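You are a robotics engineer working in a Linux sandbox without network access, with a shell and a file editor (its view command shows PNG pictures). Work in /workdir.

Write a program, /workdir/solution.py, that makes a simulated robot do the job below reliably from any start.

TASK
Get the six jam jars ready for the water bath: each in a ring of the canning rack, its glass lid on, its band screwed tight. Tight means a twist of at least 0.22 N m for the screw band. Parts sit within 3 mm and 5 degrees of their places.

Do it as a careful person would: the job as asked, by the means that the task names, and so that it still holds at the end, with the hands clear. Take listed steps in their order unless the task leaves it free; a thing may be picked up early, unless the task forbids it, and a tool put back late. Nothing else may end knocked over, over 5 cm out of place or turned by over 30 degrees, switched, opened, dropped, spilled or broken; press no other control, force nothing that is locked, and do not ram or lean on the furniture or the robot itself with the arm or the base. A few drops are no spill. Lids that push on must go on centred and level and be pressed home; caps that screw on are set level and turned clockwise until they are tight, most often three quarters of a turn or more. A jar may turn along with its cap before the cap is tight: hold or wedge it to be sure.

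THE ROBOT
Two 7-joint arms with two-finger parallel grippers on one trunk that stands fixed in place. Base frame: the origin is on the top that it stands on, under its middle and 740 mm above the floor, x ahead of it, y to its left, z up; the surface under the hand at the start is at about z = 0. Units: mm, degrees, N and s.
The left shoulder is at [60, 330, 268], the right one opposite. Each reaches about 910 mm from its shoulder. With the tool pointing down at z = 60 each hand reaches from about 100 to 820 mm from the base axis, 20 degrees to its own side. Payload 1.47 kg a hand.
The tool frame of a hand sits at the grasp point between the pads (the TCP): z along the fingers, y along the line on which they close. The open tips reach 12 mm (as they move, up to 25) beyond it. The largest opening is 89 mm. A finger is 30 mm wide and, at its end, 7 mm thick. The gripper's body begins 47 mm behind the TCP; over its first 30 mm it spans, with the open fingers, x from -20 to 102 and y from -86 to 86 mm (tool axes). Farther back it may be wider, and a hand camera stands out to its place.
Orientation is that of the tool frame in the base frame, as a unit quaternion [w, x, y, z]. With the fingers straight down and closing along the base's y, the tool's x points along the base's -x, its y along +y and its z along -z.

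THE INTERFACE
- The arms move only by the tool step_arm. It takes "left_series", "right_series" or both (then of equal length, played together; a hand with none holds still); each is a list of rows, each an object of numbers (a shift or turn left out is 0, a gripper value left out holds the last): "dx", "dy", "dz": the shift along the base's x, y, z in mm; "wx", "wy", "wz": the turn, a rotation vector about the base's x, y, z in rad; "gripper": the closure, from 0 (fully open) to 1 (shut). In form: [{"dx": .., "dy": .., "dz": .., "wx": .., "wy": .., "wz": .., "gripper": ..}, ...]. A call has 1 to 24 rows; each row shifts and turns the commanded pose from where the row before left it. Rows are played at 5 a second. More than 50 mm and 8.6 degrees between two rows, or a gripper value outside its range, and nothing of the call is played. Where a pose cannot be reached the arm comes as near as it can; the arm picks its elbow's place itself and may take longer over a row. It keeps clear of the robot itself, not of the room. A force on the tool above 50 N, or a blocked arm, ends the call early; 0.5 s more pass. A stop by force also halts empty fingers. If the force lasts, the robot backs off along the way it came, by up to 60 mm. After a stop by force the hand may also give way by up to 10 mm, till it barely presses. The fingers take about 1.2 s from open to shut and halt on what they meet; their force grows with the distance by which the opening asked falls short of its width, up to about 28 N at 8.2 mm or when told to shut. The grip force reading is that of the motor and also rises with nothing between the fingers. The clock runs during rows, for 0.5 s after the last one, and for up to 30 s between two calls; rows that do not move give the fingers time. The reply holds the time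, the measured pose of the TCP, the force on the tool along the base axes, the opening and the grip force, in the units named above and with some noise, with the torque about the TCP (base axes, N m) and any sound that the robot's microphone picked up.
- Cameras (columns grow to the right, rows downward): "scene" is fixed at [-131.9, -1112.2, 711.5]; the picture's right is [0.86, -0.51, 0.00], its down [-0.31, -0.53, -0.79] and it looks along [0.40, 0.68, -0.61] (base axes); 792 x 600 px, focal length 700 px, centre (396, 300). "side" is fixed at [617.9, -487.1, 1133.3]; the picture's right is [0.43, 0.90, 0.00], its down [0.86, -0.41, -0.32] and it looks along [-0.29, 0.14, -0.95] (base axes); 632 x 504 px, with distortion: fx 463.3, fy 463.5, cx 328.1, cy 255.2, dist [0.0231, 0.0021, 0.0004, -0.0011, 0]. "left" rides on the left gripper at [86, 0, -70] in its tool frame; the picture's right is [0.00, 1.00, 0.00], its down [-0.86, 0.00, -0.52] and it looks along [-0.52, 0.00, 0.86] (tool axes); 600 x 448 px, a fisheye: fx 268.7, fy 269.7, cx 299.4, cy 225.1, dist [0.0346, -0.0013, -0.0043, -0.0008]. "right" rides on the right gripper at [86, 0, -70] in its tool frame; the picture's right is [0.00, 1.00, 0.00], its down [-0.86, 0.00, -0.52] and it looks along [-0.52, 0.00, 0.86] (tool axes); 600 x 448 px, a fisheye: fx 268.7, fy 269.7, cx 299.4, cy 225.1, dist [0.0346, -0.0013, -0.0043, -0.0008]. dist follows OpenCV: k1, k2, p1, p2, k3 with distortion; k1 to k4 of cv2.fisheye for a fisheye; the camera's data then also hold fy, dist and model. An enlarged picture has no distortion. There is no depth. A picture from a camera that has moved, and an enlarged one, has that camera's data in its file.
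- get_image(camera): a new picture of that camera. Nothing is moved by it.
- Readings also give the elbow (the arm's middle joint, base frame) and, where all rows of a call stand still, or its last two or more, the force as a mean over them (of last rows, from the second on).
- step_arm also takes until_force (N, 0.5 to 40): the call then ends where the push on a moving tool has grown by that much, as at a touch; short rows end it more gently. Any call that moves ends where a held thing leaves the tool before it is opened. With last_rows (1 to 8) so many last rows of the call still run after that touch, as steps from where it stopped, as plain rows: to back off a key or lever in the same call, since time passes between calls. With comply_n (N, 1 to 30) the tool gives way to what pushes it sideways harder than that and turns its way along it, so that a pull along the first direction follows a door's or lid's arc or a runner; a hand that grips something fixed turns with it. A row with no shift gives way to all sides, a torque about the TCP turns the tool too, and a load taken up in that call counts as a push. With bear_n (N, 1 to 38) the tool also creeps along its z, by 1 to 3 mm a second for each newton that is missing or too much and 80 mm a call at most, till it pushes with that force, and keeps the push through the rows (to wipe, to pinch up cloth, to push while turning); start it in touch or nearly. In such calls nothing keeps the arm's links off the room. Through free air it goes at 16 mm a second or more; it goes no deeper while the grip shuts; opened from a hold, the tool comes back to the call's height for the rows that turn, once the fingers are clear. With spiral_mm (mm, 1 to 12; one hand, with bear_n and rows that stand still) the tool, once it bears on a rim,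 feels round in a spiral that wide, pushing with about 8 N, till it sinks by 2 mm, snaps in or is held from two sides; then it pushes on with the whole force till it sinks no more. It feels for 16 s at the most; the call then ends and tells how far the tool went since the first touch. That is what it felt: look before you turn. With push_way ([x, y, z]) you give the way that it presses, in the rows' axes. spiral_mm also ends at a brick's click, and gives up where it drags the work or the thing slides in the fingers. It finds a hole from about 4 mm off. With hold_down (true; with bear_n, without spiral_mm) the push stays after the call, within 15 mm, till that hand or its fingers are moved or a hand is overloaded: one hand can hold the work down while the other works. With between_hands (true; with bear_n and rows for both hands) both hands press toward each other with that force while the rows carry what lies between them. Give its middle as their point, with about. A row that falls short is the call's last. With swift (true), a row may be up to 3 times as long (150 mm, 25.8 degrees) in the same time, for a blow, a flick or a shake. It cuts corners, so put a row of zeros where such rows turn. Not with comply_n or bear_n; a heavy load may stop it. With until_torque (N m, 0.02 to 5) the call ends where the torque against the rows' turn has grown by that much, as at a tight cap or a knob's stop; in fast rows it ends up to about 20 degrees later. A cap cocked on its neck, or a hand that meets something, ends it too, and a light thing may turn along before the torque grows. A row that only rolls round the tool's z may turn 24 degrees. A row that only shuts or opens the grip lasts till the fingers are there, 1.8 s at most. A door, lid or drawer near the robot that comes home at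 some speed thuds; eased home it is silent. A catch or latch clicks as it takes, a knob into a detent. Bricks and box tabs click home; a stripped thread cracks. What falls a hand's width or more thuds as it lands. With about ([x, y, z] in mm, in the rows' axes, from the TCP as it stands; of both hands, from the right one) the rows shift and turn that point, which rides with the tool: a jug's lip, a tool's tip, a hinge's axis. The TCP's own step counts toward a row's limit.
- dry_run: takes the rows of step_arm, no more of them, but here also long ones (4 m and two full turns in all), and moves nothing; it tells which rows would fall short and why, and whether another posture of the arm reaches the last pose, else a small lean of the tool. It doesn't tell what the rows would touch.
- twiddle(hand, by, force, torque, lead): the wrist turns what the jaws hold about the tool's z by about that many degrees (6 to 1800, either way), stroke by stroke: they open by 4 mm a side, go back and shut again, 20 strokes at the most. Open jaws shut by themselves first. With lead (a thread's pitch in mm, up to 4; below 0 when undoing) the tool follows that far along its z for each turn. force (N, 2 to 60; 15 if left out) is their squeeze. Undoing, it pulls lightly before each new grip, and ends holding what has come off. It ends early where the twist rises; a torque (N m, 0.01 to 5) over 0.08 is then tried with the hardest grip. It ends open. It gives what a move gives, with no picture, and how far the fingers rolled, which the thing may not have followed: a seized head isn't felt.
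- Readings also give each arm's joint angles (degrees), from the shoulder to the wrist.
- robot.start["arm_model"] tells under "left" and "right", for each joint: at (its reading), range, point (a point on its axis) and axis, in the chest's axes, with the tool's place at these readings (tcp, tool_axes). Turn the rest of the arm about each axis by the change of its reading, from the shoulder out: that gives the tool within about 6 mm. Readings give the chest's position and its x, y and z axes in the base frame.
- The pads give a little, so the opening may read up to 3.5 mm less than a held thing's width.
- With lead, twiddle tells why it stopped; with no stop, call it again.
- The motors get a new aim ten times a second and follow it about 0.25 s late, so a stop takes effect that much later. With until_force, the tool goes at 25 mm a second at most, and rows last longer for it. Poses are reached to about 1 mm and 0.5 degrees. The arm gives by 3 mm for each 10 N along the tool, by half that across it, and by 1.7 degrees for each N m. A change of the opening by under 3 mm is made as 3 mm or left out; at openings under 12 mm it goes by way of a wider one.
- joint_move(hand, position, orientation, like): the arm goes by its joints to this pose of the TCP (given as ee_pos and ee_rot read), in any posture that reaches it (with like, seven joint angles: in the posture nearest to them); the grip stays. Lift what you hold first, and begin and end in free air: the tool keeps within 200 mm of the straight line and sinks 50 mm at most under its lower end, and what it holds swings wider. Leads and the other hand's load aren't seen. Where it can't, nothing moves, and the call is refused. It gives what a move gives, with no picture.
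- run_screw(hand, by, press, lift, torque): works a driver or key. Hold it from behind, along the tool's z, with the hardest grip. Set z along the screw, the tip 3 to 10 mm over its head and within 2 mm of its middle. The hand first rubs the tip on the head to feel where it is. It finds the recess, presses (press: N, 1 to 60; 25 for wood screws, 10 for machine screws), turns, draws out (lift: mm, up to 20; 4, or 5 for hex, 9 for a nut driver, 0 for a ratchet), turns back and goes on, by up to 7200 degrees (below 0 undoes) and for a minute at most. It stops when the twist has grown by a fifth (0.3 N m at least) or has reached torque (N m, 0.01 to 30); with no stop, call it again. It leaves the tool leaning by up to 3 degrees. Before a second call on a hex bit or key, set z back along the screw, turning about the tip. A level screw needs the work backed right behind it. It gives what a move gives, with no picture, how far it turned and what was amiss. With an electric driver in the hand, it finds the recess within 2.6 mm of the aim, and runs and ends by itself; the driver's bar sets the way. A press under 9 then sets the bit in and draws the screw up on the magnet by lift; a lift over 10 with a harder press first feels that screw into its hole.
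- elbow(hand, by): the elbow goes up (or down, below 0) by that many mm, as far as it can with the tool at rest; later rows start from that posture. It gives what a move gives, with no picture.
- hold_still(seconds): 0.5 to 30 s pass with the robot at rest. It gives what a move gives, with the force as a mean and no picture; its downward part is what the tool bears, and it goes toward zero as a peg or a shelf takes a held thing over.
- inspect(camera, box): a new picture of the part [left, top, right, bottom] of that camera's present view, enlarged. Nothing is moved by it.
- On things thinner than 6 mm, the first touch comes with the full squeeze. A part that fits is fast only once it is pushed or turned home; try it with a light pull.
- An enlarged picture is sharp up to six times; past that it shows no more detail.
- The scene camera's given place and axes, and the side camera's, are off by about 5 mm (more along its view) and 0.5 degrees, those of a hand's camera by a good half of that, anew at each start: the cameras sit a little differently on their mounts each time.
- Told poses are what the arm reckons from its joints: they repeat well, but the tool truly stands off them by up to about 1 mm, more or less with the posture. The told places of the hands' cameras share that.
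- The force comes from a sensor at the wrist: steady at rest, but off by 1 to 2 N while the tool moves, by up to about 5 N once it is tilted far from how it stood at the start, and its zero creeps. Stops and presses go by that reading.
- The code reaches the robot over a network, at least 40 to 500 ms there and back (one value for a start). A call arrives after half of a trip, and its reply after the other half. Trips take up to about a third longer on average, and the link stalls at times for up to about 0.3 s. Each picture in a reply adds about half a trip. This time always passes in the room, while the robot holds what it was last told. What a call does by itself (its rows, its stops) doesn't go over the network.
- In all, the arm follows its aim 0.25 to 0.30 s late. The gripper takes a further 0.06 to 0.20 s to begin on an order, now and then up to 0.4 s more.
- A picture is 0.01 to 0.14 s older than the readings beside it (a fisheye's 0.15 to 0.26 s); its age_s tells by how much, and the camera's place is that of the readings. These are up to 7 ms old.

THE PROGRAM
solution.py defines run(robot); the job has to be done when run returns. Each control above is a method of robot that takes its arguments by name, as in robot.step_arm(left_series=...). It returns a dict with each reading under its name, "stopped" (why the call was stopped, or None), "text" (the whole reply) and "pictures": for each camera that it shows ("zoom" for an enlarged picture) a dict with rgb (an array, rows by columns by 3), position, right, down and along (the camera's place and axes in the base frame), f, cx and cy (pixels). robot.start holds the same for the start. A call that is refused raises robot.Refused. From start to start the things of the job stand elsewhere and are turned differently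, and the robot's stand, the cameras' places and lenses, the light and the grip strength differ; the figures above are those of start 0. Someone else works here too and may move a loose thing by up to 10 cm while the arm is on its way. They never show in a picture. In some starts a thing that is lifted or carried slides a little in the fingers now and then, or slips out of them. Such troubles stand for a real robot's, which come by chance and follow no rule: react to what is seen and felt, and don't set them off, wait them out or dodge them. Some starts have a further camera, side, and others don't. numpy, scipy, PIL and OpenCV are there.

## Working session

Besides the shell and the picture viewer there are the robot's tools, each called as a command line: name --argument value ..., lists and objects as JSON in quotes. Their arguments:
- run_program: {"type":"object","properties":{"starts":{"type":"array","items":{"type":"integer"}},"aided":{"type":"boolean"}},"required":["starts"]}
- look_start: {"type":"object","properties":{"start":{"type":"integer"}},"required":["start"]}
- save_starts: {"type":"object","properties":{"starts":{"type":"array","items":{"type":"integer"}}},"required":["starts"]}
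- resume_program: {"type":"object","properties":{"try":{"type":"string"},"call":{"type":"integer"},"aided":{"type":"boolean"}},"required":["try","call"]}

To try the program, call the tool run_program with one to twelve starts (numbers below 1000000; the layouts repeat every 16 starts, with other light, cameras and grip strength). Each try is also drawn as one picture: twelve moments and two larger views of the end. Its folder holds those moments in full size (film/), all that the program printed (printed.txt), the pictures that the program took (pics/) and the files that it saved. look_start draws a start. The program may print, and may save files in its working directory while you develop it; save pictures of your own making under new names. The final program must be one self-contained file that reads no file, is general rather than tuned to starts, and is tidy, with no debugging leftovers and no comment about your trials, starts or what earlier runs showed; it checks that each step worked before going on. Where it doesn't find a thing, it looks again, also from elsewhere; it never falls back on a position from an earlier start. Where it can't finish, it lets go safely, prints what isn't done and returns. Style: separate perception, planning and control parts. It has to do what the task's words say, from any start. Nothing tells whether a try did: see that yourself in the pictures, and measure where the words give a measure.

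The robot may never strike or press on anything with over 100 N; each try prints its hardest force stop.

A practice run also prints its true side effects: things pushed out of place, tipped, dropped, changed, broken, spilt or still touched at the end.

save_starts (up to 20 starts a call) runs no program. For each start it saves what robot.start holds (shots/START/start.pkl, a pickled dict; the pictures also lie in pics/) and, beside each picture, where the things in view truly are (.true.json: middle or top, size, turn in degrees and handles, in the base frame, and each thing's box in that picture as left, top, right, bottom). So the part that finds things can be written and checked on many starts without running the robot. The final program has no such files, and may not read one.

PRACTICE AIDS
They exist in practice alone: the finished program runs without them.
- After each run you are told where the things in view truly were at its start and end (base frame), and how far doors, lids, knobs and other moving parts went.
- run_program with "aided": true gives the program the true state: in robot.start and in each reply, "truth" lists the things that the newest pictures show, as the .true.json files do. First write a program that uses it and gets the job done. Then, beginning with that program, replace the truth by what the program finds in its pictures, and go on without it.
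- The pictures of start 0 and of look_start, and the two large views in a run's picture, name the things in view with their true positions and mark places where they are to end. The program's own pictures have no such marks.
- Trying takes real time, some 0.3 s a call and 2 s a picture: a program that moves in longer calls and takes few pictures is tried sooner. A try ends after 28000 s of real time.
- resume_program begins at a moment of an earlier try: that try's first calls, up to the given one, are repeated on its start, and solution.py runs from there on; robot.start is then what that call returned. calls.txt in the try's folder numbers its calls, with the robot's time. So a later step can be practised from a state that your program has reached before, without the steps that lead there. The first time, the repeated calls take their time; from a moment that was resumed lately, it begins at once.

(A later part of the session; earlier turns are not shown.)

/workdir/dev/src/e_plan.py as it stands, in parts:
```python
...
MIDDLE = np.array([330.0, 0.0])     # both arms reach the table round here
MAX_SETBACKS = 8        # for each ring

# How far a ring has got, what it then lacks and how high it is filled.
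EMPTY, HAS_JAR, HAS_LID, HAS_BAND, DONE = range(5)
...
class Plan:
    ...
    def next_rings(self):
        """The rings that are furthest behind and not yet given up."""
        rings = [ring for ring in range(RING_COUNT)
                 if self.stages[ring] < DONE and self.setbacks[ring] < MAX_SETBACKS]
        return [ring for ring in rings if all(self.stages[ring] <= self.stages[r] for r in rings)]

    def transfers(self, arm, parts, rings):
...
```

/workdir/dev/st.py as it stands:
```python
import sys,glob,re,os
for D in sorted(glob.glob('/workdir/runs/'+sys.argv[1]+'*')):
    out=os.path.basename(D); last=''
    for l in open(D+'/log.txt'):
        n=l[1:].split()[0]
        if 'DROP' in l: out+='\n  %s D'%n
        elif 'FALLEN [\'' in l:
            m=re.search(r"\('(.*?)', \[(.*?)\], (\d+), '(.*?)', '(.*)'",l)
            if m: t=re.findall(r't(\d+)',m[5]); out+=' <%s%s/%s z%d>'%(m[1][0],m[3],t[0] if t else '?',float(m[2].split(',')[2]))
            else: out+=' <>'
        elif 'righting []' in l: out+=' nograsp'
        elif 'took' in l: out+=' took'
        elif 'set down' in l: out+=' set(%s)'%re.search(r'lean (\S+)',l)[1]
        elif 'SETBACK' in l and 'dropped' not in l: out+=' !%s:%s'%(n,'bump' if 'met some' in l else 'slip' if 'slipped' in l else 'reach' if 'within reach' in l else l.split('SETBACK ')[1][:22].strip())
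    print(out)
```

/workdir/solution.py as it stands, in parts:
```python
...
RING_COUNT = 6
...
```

run_program --starts '[56,77,79,74,76,69]' --aided true

```text
start 56: the program ran to its end; ended at 3773 s after 1833 calls; force stops 0; side effects: none; picture: runs/038_start56/film.png
truly, at the start (base frame, mm): canning rack middle [357.0, -481.0, 35.0], turned -90.0 degrees; red jam jar middle [178.0, -244.0, 40.0], turned -47.0 degrees; glass lid middle [283.0, -310.0, 7.0], turned -49.0 degrees; red jam jar middle [541.0, -103.0, 40.0], turned -4.0 degrees; glass lid middle [144.0, -121.0, 7.0], turned 109.0 degrees; red jam jar middle [294.0, -103.0, 40.0], turned 162.0 degrees; glass lid middle [434.0, -86.0, 7.0], turned 38.0 degrees; red jam jar middle [422.0, -295.0, 40.0], turned 88.0 degrees; glass lid middle [145.0, -524.0, 7.0], turned 1.0 degrees; red jam jar middle [368.0, -197.0, 40.0], turned -177.0 degrees; glass lid middle [342.0, -839.0, 7.0], turned 139.0 degrees; red jam jar middle [534.0, -197.0, 40.0], turned -83.0 degrees; glass lid middle [130.0, -614.0, 7.0], turned -60.0 degrees; screw band middle [326.0, -655.0, 11.0], turned -110.0 degrees; screw band middle [428.0, -754.0, 11.0], turned -1.0 degrees; screw band middle [60.0, -766.0, 11.0], turned -117.0 degrees
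truly, at the end (base frame, mm): canning rack middle [362.0, -478.0, 35.0], turned -93.0 degrees; red jam jar middle [462.0, -640.0, 40.0], turned -157.0 degrees; glass lid middle [366.0, -397.0, 88.0], turned 69.0 degrees; red jam jar middle [431.0, -521.0, 48.0], turned 161.0 degrees; glass lid middle [334.0, -697.0, 81.0], turned 39.0 degrees; red jam jar middle [366.0, -397.0, 48.0], turned 141.0 degrees; glass lid middle [462.0, -640.0, 81.0], turned -90.0 degrees; red jam jar middle [295.0, -435.0, 48.0], turned -31.0 degrees; glass lid middle [295.0, -435.0, 88.0], turned -96.0 degrees; red jam jar middle [335.0, -698.0, 40.0], turned -81.0 degrees; glass lid middle [431.0, -522.0, 88.0], turned -41.0 degrees; red jam jar middle [292.0, -516.0, 48.0], turned -159.0 degrees; glass lid middle [291.0, -517.0, 88.0], turned 36.0 degrees; screw band middle [366.0, -397.0, 87.0], turned 25.0 degrees; screw band middle [295.0, -435.0, 87.0], turned -55.0 degrees; screw band middle [431.0, -521.0, 87.0], turned 34.0 degrees
Not done: ring 4 has no jar.
Not done: ring 6 has no jar.
[1016 2042s] SETBACK no jar was within reach
[1041 2095s] SETBACK no jar was within reach
[1074 2172s] SETBACK the grip missed the closed jar
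[1103 2220s] SETBACK no jar was within reach
[1833 3773s] end [4, 4, 4, 0, 4, 0] real 6553

start 77: the program ran to its end; ended at 2572 s after 1614 calls; force stops 0; side effects: none; picture: runs/038_start77/film.png
truly, at the start (base frame, mm): canning rack middle [355.0, 110.0, 35.0], turned -90.0 degrees; red jam jar middle [134.0, 468.0, 40.0], turned -3.0 degrees; glass lid middle [150.0, 231.0, 7.0], turned 56.0 degrees; red jam jar middle [391.0, 362.0, 40.0], turned 10.0 degrees; glass lid middle [261.0, 277.0, 7.0], turned 6.0 degrees; red jam jar middle [413.0, 466.0, 40.0], turned -109.0 degrees; glass lid middle [388.0, 550.0, 7.0], turned -84.0 degrees; red jam jar middle [486.0, 305.0, 40.0], turned -27.0 degrees; glass lid middle [140.0, -253.0, 7.0], turned 12.0 degrees; red jam jar middle [537.0, 490.0, 40.0], turned -157.0 degrees; glass lid middle [154.0, 109.0, 7.0], turned -5.0 degrees; red jam jar middle [291.0, 386.0, 40.0], turned 96.0 degrees; glass lid middle [284.0, -333.0, 7.0], turned -170.0 degrees; screw band middle [459.0, -102.0, 11.0], turned -101.0 degrees; screw band middle [213.0, -102.0, 11.0], turned 117.0 degrees; screw band middle [353.0, -86.0, 11.0], turned 7.0 degrees
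truly, at the end (base frame, mm): canning rack middle [355.0, 111.0, 35.0], turned -91.0 degrees; red jam jar middle [425.0, 71.0, 48.0], turned 31.0 degrees; glass lid middle [357.0, 192.0, 88.0], turned -81.0 degrees; red jam jar middle [356.0, 192.0, 48.0], turned 95.0 degrees; glass lid middle [286.0, 153.0, 88.0], turned 24.0 degrees; red jam jar middle [353.0, 30.0, 48.0], turned -18.0 degrees; glass lid middle [424.0, 150.0, 88.0], turned 156.0 degrees; red jam jar middle [425.0, 151.0, 48.0], turned -27.0 degrees; glass lid middle [353.0, 30.0, 88.0], turned 42.0 degrees; red jam jar middle [284.0, 73.0, 48.0], turned 155.0 degrees; glass lid middle [426.0, 71.0, 88.0], turned -111.0 degrees; red jam jar middle [285.0, 153.0, 48.0], turned 163.0 degrees; glass lid middle [283.0, 72.0, 88.0], turned 101.0 degrees; screw band middle [285.0, 153.0, 87.0], turned -57.0 degrees; screw band middle [356.0, 192.0, 87.0], turned -34.0 degrees; screw band middle [425.0, 151.0, 87.0], turned 78.0 degrees
[800 1285s] SETBACK the closed jar slipped out of the hand
[1394 2242s] SETBACK the closed jar slipped out of the hand
[1506 2410s] SETBACK the closed jar slipped out of the hand
[1614 2572s] end [4, 4, 4, 4, 4, 4] real 5068

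start 79: the program ran to its end; ended at 2917 s after 1655 calls; force stops 0; side effects: none; picture: runs/038_start79/film.png
truly, at the start (base frame, mm): canning rack middle [368.0, 9.0, 35.0], turned -91.0 degrees; red jam jar middle [384.0, 195.0, 40.0], turned -162.0 degrees; glass lid middle [452.0, 428.0, 7.0], turned -137.0 degrees; red jam jar middle [332.0, 361.0, 40.0], turned 55.0 degrees; glass lid middle [108.0, 210.0, 7.0], turned -33.0 degrees; red jam jar middle [253.0, 188.0, 40.0], turned 167.0 degrees; glass lid middle [125.0, -36.0, 7.0], turned -141.0 degrees; red jam jar middle [490.0, 178.0, 40.0], turned -13.0 degrees; glass lid middle [60.0, -118.0, 7.0], turned 80.0 degrees; red jam jar middle [518.0, 286.0, 40.0], turned -29.0 degrees; glass lid middle [262.0, -215.0, 7.0], turned 80.0 degrees; red jam jar middle [587.0, 432.0, 40.0], turned -27.0 degrees; glass lid middle [147.0, -270.0, 7.0], turned 164.0 degrees; screw band middle [348.0, -174.0, 11.0], turned -91.0 degrees; screw band middle [365.0, -283.0, 11.0], turned -55.0 degrees; screw band middle [186.0, -403.0, 11.0], turned 102.0 degrees
truly, at the end (base frame, mm): canning rack middle [367.0, 8.0, 35.0], turned -91.0 degrees; red jam jar middle [299.0, 50.0, 48.0], turned -131.0 degrees; glass lid middle [370.0, 88.0, 88.0], turned -51.0 degrees; red jam jar middle [298.0, -29.0, 48.0], turned 49.0 degrees; glass lid middle [439.0, 46.0, 88.0], turned 171.0 degrees; red jam jar middle [370.0, 89.0, 48.0], turned 85.0 degrees; glass lid middle [299.0, 50.0, 88.0], turned -176.0 degrees; red jam jar middle [366.0, -71.0, 48.0], turned -70.0 degrees; glass lid middle [299.0, -29.0, 88.0], turned 113.0 degrees; red jam jar middle [439.0, 46.0, 48.0], turned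 -69.0 degrees; glass lid middle [434.0, -32.0, 88.0], turned -117.0 degrees; red jam jar middle [435.0, -32.0, 48.0], turned 163.0 degrees; glass lid middle [366.0, -70.0, 88.0], turned 55.0 degrees; screw band middle [299.0, 50.0, 87.0], turned -106.0 degrees; screw band middle [370.0, 89.0, 87.0], turned 143.0 degrees; screw band middle [435.0, -32.0, 87.0], turned 125.0 degrees
[130 257s] SETBACK the grip missed the jar
[861 1507s] SETBACK the closed jar slipped out of the hand
[1009 1779s] SETBACK the closed jar slipped out of the hand
[1548 2734s] SETBACK the closed jar slipped out of the hand
[1655 2917s] end [4, 4, 4, 4, 4, 4] real 5459

start 74: the program ran to its end; ended at 2528 s after 1498 calls; force stops 0; side effects: none; picture: runs/038_start74/film.png
truly, at the start (base frame, mm): canning rack middle [416.0, 81.0, 35.0], turned 179.0 degrees; red jam jar middle [291.0, 398.0, 40.0], turned 51.0 degrees; glass lid middle [393.0, 401.0, 7.0], turned -170.0 degrees; red jam jar middle [139.0, 488.0, 40.0], turned 139.0 degrees; glass lid middle [122.0, 183.0, 7.0], turned -73.0 degrees; red jam jar middle [528.0, 475.0, 40.0], turned -119.0 degrees; glass lid middle [249.0, 284.0, 7.0], turned 152.0 degrees; red jam jar middle [550.0, 384.0, 40.0], turned -167.0 degrees; glass lid middle [213.0, -295.0, 7.0], turned 165.0 degrees; red jam jar middle [463.0, 296.0, 40.0], turned -92.0 degrees; glass lid middle [233.0, 54.0, 7.0], turned 163.0 degrees; red jam jar middle [265.0, 514.0, 40.0], turned -168.0 degrees; glass lid middle [424.0, -215.0, 7.0], turned -115.0 degrees; screw band middle [95.0, 54.0, 11.0], turned -179.0 degrees; screw band middle [101.0, -108.0, 11.0], turned -111.0 degrees; screw band middle [216.0, -114.0, 11.0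], turned 96.0 degrees
truly, at the end (base frame, mm): canning rack middle [417.0, 80.0, 35.0], turned 179.0 degrees; red jam jar middle [336.0, 82.0, 48.0], turned 24.0 degrees; glass lid middle [336.0, 81.0, 88.0], turned 39.0 degrees; red jam jar middle [456.0, 11.0, 48.0], turned -164.0 degrees; glass lid middle [378.0, 150.0, 88.0], turned -66.0 degrees; red jam jar middle [374.0, 10.0, 48.0], turned -21.0 degrees; glass lid middle [497.0, 78.0, 88.0], turned -29.0 degrees; red jam jar middle [458.0, 148.0, 48.0], turned -29.0 degrees; glass lid middle [456.0, 12.0, 88.0], turned -15.0 degrees; red jam jar middle [497.0, 78.0, 48.0], turned -41.0 degrees; glass lid middle [458.0, 147.0, 88.0], turned 44.0 degrees; red jam jar middle [379.0, 150.0, 48.0], turned -53.0 degrees; glass lid middle [375.0, 10.0, 88.0], turned -56.0 degrees; screw band middle [379.0, 150.0, 87.0], turned -60.0 degrees; screw band middle [458.0, 148.0, 87.0], turned 158.0 degrees; screw band middle [497.0, 78.0, 87.0], turned -146.0 degrees
[1498 2528s] end [4, 4, 4, 4, 4, 4] real 4938

start 76: the program ran to its end; ended at 3059 s after 1527 calls; force stops 0; side effects: none; picture: runs/038_start76/film.png
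truly, at the start (base frame, mm): canning rack middle [326.0, -286.0, 35.0], turned -91.0 degrees; red jam jar middle [334.0, -108.0, 40.0], turned 140.0 degrees; glass lid middle [196.0, -112.0, 7.0], turned -69.0 degrees; red jam jar middle [305.0, -8.0, 40.0], turned -69.0 degrees; glass lid middle [92.0, -22.0, 7.0], turned -99.0 degrees; red jam jar middle [497.0, 65.0, 40.0], turned -16.0 degrees; glass lid middle [209.0, 5.0, 7.0], turned -92.0 degrees; red jam jar middle [448.0, -87.0, 40.0], turned -8.0 degrees; glass lid middle [95.0, -197.0, 7.0], turned -100.0 degrees; red jam jar middle [345.0, 143.0, 40.0], turned 100.0 degrees; glass lid middle [122.0, -431.0, 7.0], turned -9.0 degrees; red jam jar middle [398.0, 2.0, 40.0], turned -70.0 degrees; glass lid middle [88.0, -657.0, 7.0], turned 134.0 degrees; screw band middle [234.0, -477.0, 11.0], turned -63.0 degrees; screw band middle [311.0, -564.0, 11.0], turned 175.0 degrees; screw band middle [267.0, -666.0, 11.0], turned 163.0 degrees
truly, at the end (base frame, mm): canning rack middle [325.0, -286.0, 35.0], turned -91.0 degrees; red jam jar middle [395.0, -327.0, 48.0], turned 108.0 degrees; glass lid middle [255.0, -324.0, 88.0], turned -57.0 degrees; red jam jar middle [326.0, -208.0, 48.0], turned -100.0 degrees; glass lid middle [257.0, -243.0, 88.0], turned -62.0 degrees; red jam jar middle [396.0, -248.0, 48.0], turned 100.0 degrees; glass lid middle [325.0, -208.0, 88.0], turned -108.0 degrees; red jam jar middle [257.0, -243.0, 48.0], turned 69.0 degrees; glass lid middle [324.0, -366.0, 88.0], turned -161.0 degrees; red jam jar middle [255.0, -325.0, 48.0], turned 81.0 degrees; glass lid middle [394.0, -326.0, 88.0], turned -123.0 degrees; red jam jar middle [324.0, -366.0, 48.0], turned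 -50.0 degrees; glass lid middle [395.0, -248.0, 88.0], turned -174.0 degrees; screw band middle [326.0, -208.0, 87.0], turned 137.0 degrees; screw band middle [255.0, -325.0, 87.0], turned -72.0 degrees; screw band middle [395.0, -327.0, 87.0], turned 169.0 degrees
[1527 3059s] end [4, 4, 4, 4, 4, 4] real 5548

start 69: the program ran to its end; ended at 2724 s after 1575 calls; force stops 0; side effects: none; picture: runs/038_start69/film.png
truly, at the start (base frame, mm): canning rack middle [374.0, 10.0, 35.0], turned -84.0 degrees; red jam jar middle [167.0, 7.0, 40.0], turned 165.0 degrees; glass lid middle [205.0, 407.0, 7.0], turned -32.0 degrees; red jam jar middle [127.0, 149.0, 40.0], turned 125.0 degrees; glass lid middle [209.0, 235.0, 7.0], turned -7.0 degrees; red jam jar middle [354.0, 312.0, 40.0], turned -59.0 degrees; glass lid middle [356.0, 418.0, 7.0], turned -54.0 degrees; red jam jar middle [381.0, 214.0, 40.0], turned -166.0 degrees; glass lid middle [150.0, -112.0, 7.0], turned -175.0 degrees; red jam jar middle [456.0, 341.0, 40.0], turned -71.0 degrees; glass lid middle [235.0, -213.0, 7.0], turned 70.0 degrees; red jam jar middle [577.0, 335.0, 40.0], turned -154.0 degrees; glass lid middle [358.0, -421.0, 7.0], turned 103.0 degrees; screw band middle [330.0, -190.0, 11.0], turned -89.0 degrees; screw band middle [469.0, -186.0, 11.0], turned 86.0 degrees; screw band middle [124.0, -215.0, 11.0], turned -9.0 degrees
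truly, at the end (base frame, mm): canning rack middle [374.0, 10.0, 35.0], turned -84.0 degrees; red jam jar middle [382.0, -71.0, 48.0], turned -12.0 degrees; glass lid middle [363.0, 90.0, 88.0], turned 166.0 degrees; red jam jar middle [438.0, 57.0, 48.0], turned 132.0 degrees; glass lid middle [438.0, 57.0, 88.0], turned -6.0 degrees; red jam jar middle [363.0, 90.0, 48.0], turned 28.0 degrees; glass lid middle [300.0, 42.0, 88.0], turned -42.0 degrees; red jam jar middle [308.0, -37.0, 48.0], turned -159.0 degrees; glass lid middle [308.0, -36.0, 88.0], turned 89.0 degrees; red jam jar middle [300.0, 43.0, 48.0], turned -73.0 degrees; glass lid middle [448.0, -20.0, 88.0], turned 88.0 degrees; red jam jar middle [448.0, -21.0, 48.0], turned 116.0 degrees; glass lid middle [382.0, -70.0, 88.0], turned -7.0 degrees; screw band middle [308.0, -37.0, 87.0], turned 61.0 degrees; screw band middle [382.0, -71.0, 87.0], turned 153.0 degrees; screw band middle [438.0, 57.0, 87.0], turned 19.0 degrees
[202 394s] SETBACK the jar slipped out of the hand
[1575 2724s] end [4, 4, 4, 4, 4, 4] real 5158
```

```bash
cd /workdir; python3 dev/st.py 038
```

```text
038_start56
  486 D <c80/73 z71> took set(-66)
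  654 D <c51/50 z69> took set(-39)
  821 D <c42/42 z68> took set(-25)
  987 D <c126/0 z49> nograsp !1016:reach <c124/0 z52> nograsp !1041:reach <c129/0 z50> !1074:the grip missed the cl <c123/0 z47> nograsp !1103:reach <c124/0 z48> nograsp !1128:reach <c121/0 z49> nograsp !1154:reach <c120/0 z49> nograsp !1180:reach <c111/0 z53> nograsp
  1240 D <c107/0 z46> nograsp !1272:reach <c111/0 z46> nograsp !1297:reach <c106/0 z45> nograsp !1324:reach <c106/0 z45> nograsp !1348:reach <c109/0 z45> nograsp !1372:reach <c106/0 z44> nograsp !1399:reach <c108/0 z46> nograsp !1424:reach <c90/0 z30> nograsp
  1486 D <c42/43 z71> <c25/24 z71> took set(-25) <c121/0 z53> <c126/0 z49> took set(-66) <c90/89 z30> took set(-66) <c90/89 z30> took set(-66) <> <c52/51 z70> <c50/51 z69> took set(-57)
038_start69 !202:slip <j90/90 z29> <j90/90 z29> took set(-66)
  598 D
  712 D <c25/26 z72> took set(22)
  879 D <c19/20 z71> took set(-19)
  1053 D <c52/52 z69> took set(35)
  1235 D <c31/33 z70> took set(19)
  1361 D <c28/30 z72> took set(24)
038_start74
  538 D <c28/30 z70> took set(24)
  704 D
  819 D <c65/67 z68> took set(-66)
  992 D <c46/47 z70> took set(-38)
  1168 D <c54/54 z68> took set(-66)
  1337 D <c67/68 z66> took set(-65)
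038_start76
  518 D <c22/22 z72> took set(21)
  691 D <c39/40 z69> took set(-29)
  866 D <c26/28 z71> took set(-30)
  1040 D <c43/43 z68> took set(-43)
  1204 D <c53/53 z67> took set(-52)
  1369 D <c21/22 z71> took set(20)
038_start77
  556 D <c80/77 z68> took set(-48)
  725 D <c31/33 z70> took set(27) !800:slip
  937 D <c25/24 z71> took set(-24)
  1106 D <c45/44 z68> took set(-37)
  1275 D <c54/53 z69> took set(-57) !1394:slip !1506:slip
038_start79 !130:the grip missed the ja
  572 D <c71/72 z64> took set(36) <c90/89 z30> took set(23)
  785 D <c42/44 z68> took set(-39) !861:slip !1009:slip
  1134 D
  1255 D <c51/52 z67> took set(-66)
  1378 D <c23/24 z72> took set(-23) !1548:slip
```

```bash
cd /workdir; awk '{n=substr($1,2)+0} n>=940 && n<=1300' runs/038_start56/log.txt | grep -v '   rack\|twist\|   way\|lid 0\|band 0' | cut -c1-230
```

```text
[949 1916s]    held [-0.6 -0.7 92.1] slid [ 0.  -0.1 -0. ] turned 0.0 score 0.96 [-35, -29, -6, 158, -3, 51, -68]
[954 1929s]    touched gap 0.1 [ 287.4 -521.6]
[958 1933s]    seated closed jar [-0.3 -0.8  0. ] score 0.97 g[287, -523, 88] y38 t0 r[287, -522, 48] y-157 t0
[958 1933s] screw ring 3 [ 356.9 -560.5] right
[962 1939s]    seated band [-0.3  0.5 -0.6] score 0.98 g[357, -560, 89] y3 t0 r[357, -560, 48] y-118 t0
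[968 1953s]    stroke sunk 3.2 from 102.2 [ 357.7 -560.7   99. ] g[358, -560, 89] y-20 t0 r[358, -561, 48] y-140 t0
[973 1966s]    stroke sunk 2.7 from 102.4 [ 357.8 -560.6   99.6] g[360, -560, 89] y-58 t0 r[359, -561, 48] y-179 t0
[978 1979s]    stroke sunk 0.4 from 102.6 [ 357.2 -561.2  102.2] g[359, -561, 89] y7 t0 r[359, -561, 48] y-114 t0
[981 1983s]    dry: left hand would fall short: row 9, 10 (row 9: the arm is stretched; short by 8.0 mm and 0.0 degrees; no clear posture reaches the last pose from here)
[987 1992s] DROP closed jar [ 357.6 -567.3  268. ] [ 0.5 -7.9  0. ]
[987 1992s] SETBACK dropped
[1003 2017s] read rack [[0, 0, 3], [0, 0, 3], [0, 0, 3], [0, 0, 0], [0, 0, 3], [0, 0, 3]] was [4, 4, 4, 0, 3, 3]
[1003 2017s] ODD glass lid [363.0, -461.0, 37.0] tilt 118 [2.0, 71.0]
[1003 2017s] ODD red jam jar [366.0, -496.0, 56.0] tilt 118 [11.0, 101.0]
[1016 2042s] FALLEN ['closed jar', 'jar', 'lid', 'band'] ('closed jar', [368.0, -491.0, 49.0], 126, '0.65', 'c[357, -481, 35] y-90 t0 r[366, -496, 56] y99 t118')
[1016 2042s] jar 0 []
[1016 2042s] closed jar 0 []
[1016 2042s]    righting []
[1016 2042s] SETBACK no jar was within reach
[1029 2074s] read rack [[0, 0, 3], [0, 0, 3], [0, 0, 3], [0, 0, 0], [0, 0, 3], [0, 0, 3]] was [4, 4, 4, 0, 3, 3]
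[1029 2074s] ODD glass lid [363.0, -461.0, 37.0] tilt 118 [2.0, 71.0]
[1029 2074s] ODD red jam jar [366.0, -496.0, 56.0] tilt 118 [11.0, 101.0]
[1041 2095s] FALLEN ['closed jar', 'jar', 'lid', 'band'] ('closed jar', [366.0, -492.0, 52.0], 124, '0.69', 'c[357, -481, 35] y-90 t0 r[366, -496, 56] y99 t118')
[1041 2095s] jar 0 []
[1041 2095s] closed jar 0 []
[1041 2095s]    righting []
[1041 2095s] SETBACK no jar was within reach
[1053 2122s] read rack [[0, 0, 3], [0, 0, 3], [0, 0, 3], [0, 0, 0], [0, 0, 3], [0, 0, 3]] was [4, 4, 4, 0, 3, 3]
[1053 2122s] ODD glass lid [363.0, -461.0, 37.0] tilt 118 [2.0, 71.0]
[1053 2122s] ODD red jam jar [366.0, -496.0, 56.0] tilt 118 [11.0, 101.0]
[1066 2144s] FALLEN ['closed jar', 'jar', 'lid', 'band'] ('closed jar', [365.0, -493.0, 50.0], 129, '0.70', 'c[357, -481, 35] y-90 t0 r[366, -496, 56] y99 t118')
[1066 2144s] jar 0 []
[1066 2144s] closed jar 0 []
[1066 2144s]    righting [-25.7]
[1073 2171s]    width 64.3
[1074 2172s] SETBACK the grip missed the closed jar
[1090 2196s] read rack [[0, 0, 3], [0, 0, 3], [0, 0, 3], [0, 0, 0], [0, 0, 3], [0, 0, 3]] was [4, 4, 4, 0, 3, 3]
[1090 2196s] ODD glass lid [364.0, -459.0, 37.0] tilt 116 [2.0, 71.0]
[1090 2196s] ODD red jam jar [367.0, -495.0, 56.0] tilt 116 [11.0, 100.0]
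[1103 2220s] FALLEN ['closed jar', 'jar', 'lid', 'band'] ('closed jar', [367.0, -489.0, 47.0], 123, '0.67', 'c[357, -481, 35] y-90 t0 r[367, -495, 56] y100 t116')
[1103 2220s] jar 0 []
[1103 2220s] closed jar 0 []
[1103 2220s]    righting []
[1103 2220s] SETBACK no jar was within reach
[1116 2249s] read rack [[0, 0, 3], [0, 0, 3], [0, 0, 3], [0, 0, 0], [0, 0, 3], [0, 0, 3]] was [4, 4, 4, 0, 3, 3]
[1116 2249s] ODD glass lid [364.0, -459.0, 37.0] tilt 116 [2.0, 71.0]
[1116 2249s] ODD red jam jar [367.0, -495.0, 56.0] tilt 116 [11.0, 100.0]
[1128 2271s] FALLEN ['closed jar', 'jar', 'lid', 'band'] ('closed jar', [367.0, -489.0, 48.0], 124, '0.61', 'c[357, -481, 35] y-90 t0 r[367, -495, 56] y100 t116')
[1128 2271s] jar 0 []
[1128 2271s] closed jar 0 []
[1128 2271s]    righting []
[1128 2271s] SETBACK no jar was within reach
[1140 2298s] read rack [[0, 0, 3], [0, 0, 3], [0, 0, 3], [0, 0, 0], [0, 0, 3], [0, 0, 3]] was [4, 4, 4, 0, 3, 3]
[1140 2298s] ODD glass lid [364.0, -459.0, 37.0] tilt 116 [2.0, 71.0]
[1140 2298s] ODD red jam jar [367.0, -495.0, 56.0] tilt 116 [11.0, 100.0]
[1154 2323s] FALLEN ['closed jar', 'jar', 'lid', 'band'] ('closed jar', [367.0, -489.0, 49.0], 121, '0.67', 'c[357, -481, 35] y-90 t0 r[367, -495, 56] y100 t116')
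[1154 2323s] jar 0 []
[1154 2323s] closed jar 0 []
[1154 2323s]    righting []
[1154 2323s] SETBACK no jar was within reach
[1167 2354s] read rack [[0, 0, 3], [0, 0, 3], [0, 0, 3], [0, 0, 0], [0, 0, 3], [0, 0, 3]] was [4, 4, 4, 0, 3, 3]
[1167 2354s] ODD glass lid [364.0, -459.0, 37.0] tilt 116 [2.0, 71.0]
[1167 2354s] ODD red jam jar [367.0, -495.0, 56.0] tilt 116 [11.0, 100.0]
[1180 2378s] FALLEN ['closed jar', 'jar', 'lid', 'band'] ('closed jar', [366.0, -489.0, 49.0], 120, '0.67', 'c[357, -481, 35] y-90 t0 r[367, -495, 56] y100 t116')
[1180 2378s] jar 0 []
[1180 2378s] closed jar 0 []
[1180 2378s]    righting []
[1180 2378s] SETBACK no jar was within reach
[1192 2406s] read rack [[0, 0, 3], [0, 0, 3], [0, 0, 3], [0, 0, 0], [0, 0, 3], [0, 0, 3]] was [4, 4, 4, 0, 3, 3]
[1192 2406s] ODD glass lid [364.0, -459.0, 37.0] tilt 116 [2.0, 71.0]
[1192 2406s] ODD red jam jar [367.0, -495.0, 56.0] tilt 116 [11.0, 100.0]
[1205 2429s] FALLEN ['closed jar', 'jar', 'lid', 'band'] ('closed jar', [368.0, -489.0, 53.0], 111, '0.64', 'c[357, -481, 35] y-90 t0 r[367, -495, 56] y100 t116')
[1205 2429s] jar 0 []
[1205 2429s] closed jar 0 []
[1205 2429s]    righting []
[1205 2429s] screw ring 5 [ 425.3 -440.1] right
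[1216 2462s]    seated band [ 1.3 -1.   0. ] score 0.99 g[427, -441, 89] y52 t0 r[427, -441, 48] y-106 t0 s[427, -441, 93] y-44 t0
[1222 2475s]    stroke sunk 3.4 from 101.9 [ 427.3 -441.3   98.4] g[427, -441, 89] y43 t0 r[427, -441, 48] y-115 t0 s[427, -441, 90] y16 t0
[1227 2488s]    stroke sunk 3.0 from 102.4 [ 426.8 -440.8   99.4] g[428, -441, 89] y-6 t0 r[428, -441, 48] y-164 t0 s[428, -441, 87] y76 t0
[1232 2501s]    stroke sunk 0.5 from 102.6 [ 427.6 -440.6  102. ] g[428, -441, 89] y56 t0 r[427, -440, 48] y-102 t0 s[427, -440, 87] y137 t0
[1240 2514s] DROP closed jar [ 415.5 -441.6  207.5] [-10.7   0.1   0. ]
[1240 2514s] SETBACK dropped
[1258 2540s] read rack [[0, 0, 3], [0, 0, 3], [0, 0, 3], [0, 0, 0], [0, 0, 3], [0, 0, 0]] was [4, 4, 4, 0, 3, 0]
[1258 2540s] ODD red jam jar [442.0, -441.0, 67.0] tilt 44 [18.0, 116.0]
[1258 2540s] ODD glass lid [350.0, -459.0, 37.0] tilt 115 [6.0, 68.0]
[1258 2540s] ODD red jam jar [362.0, -493.0, 55.0] tilt 115 [5.0, 105.0]
[1258 2540s] ODD glass lid [470.0, -440.0, 96.0] tilt 44 [68.0, 124.0]
[1258 2540s] ODD screw band [469.0, -441.0, 95.0] tilt 44 [59.0, 130.0]
[1272 2568s] FALLEN ['closed jar', 'jar', 'lid', 'band'] ('closed jar', [359.0, -488.0, 46.0], 107, '0.65', 'c[357, -481, 35] y-90 t0 r[362, -493, 55] y144 t115')
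[1272 2568s] jar 0 []
[1272 2568s] closed jar 0 []
[1272 2568s]    righting []
[1272 2568s] SETBACK no jar was within reach
[1284 2596s] read rack [[0, 0, 3], [0, 0, 3], [0, 0, 3], [0, 0, 0], [0, 0, 3], [0, 0, 0]] was [4, 4, 4, 0, 3, 0]
[1284 2596s] ODD red jam jar [442.0, -441.0, 67.0] tilt 44 [18.0, 116.0]
[1284 2596s] ODD glass lid [350.0, -459.0, 37.0] tilt 115 [6.0, 68.0]
[1284 2596s] ODD red jam jar [362.0, -493.0, 55.0] tilt 115 [5.0, 105.0]
[1284 2596s] ODD glass lid [470.0, -440.0, 96.0] tilt 44 [68.0, 124.0]
[1284 2596s] ODD screw band [469.0, -441.0, 95.0] tilt 44 [59.0, 130.0]
[1297 2620s] FALLEN ['closed jar', 'jar', 'lid', 'band'] ('closed jar', [357.0, -490.0, 46.0], 111, '0.63', 'c[357, -481, 35] y-90 t0 r[362, -493, 55] y144 t115')
[1297 2620s] jar 0 []
[1297 2620s] closed jar 0 []
[1297 2620s]    righting []
[1297 2620s] SETBACK no jar was within reach
```

```bash
cd /workdir; python3 - <<'E'
p='dev/src/e_plan.py'; s=open(p).read()
old='''        """The rings that are furthest behind and not yet given up."""
        rings = [ring for ring in range(RING_COUNT)
                 if self.stages[ring] < DONE and self.setbacks[ring] < MAX_SETBACKS]
        return [ring for ring in rings if all(self.stages[ring] <= self.stages[r] for r in rings)]
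'''
new='''        """The rings that are furthest behind; those with many setbacks wait till last."""
        ranks = {ring: (self.setbacks[ring] >= PATIENCE, self.stages[ring])
                 for ring in range(RING_COUNT)
                 if self.stages[ring] < DONE and self.setbacks[ring] < 2 * PATIENCE}
        return [ring for ring, rank in ranks.items() if rank == min(ranks.values())]
'''
assert old in s
s=s.replace(old,new)
old='MAX_SETBACKS = 8        # for each ring\n'
new='PATIENCE = 6            # setbacks after which a ring is put off; after as many more it is given up\n'
assert old in s
s=s.replace(old,new)
open(p,'w').write(s)
E
grep -n MAX_SETBACKS dev/src/*; python3 dev/build.py final; awk 'length>100' solution.py; cp -r dev/src dev/src_039; cp solution.py dev/final_039.py
```

```text
unused ['HAS_LID', 'run'] []
2051 lines
```

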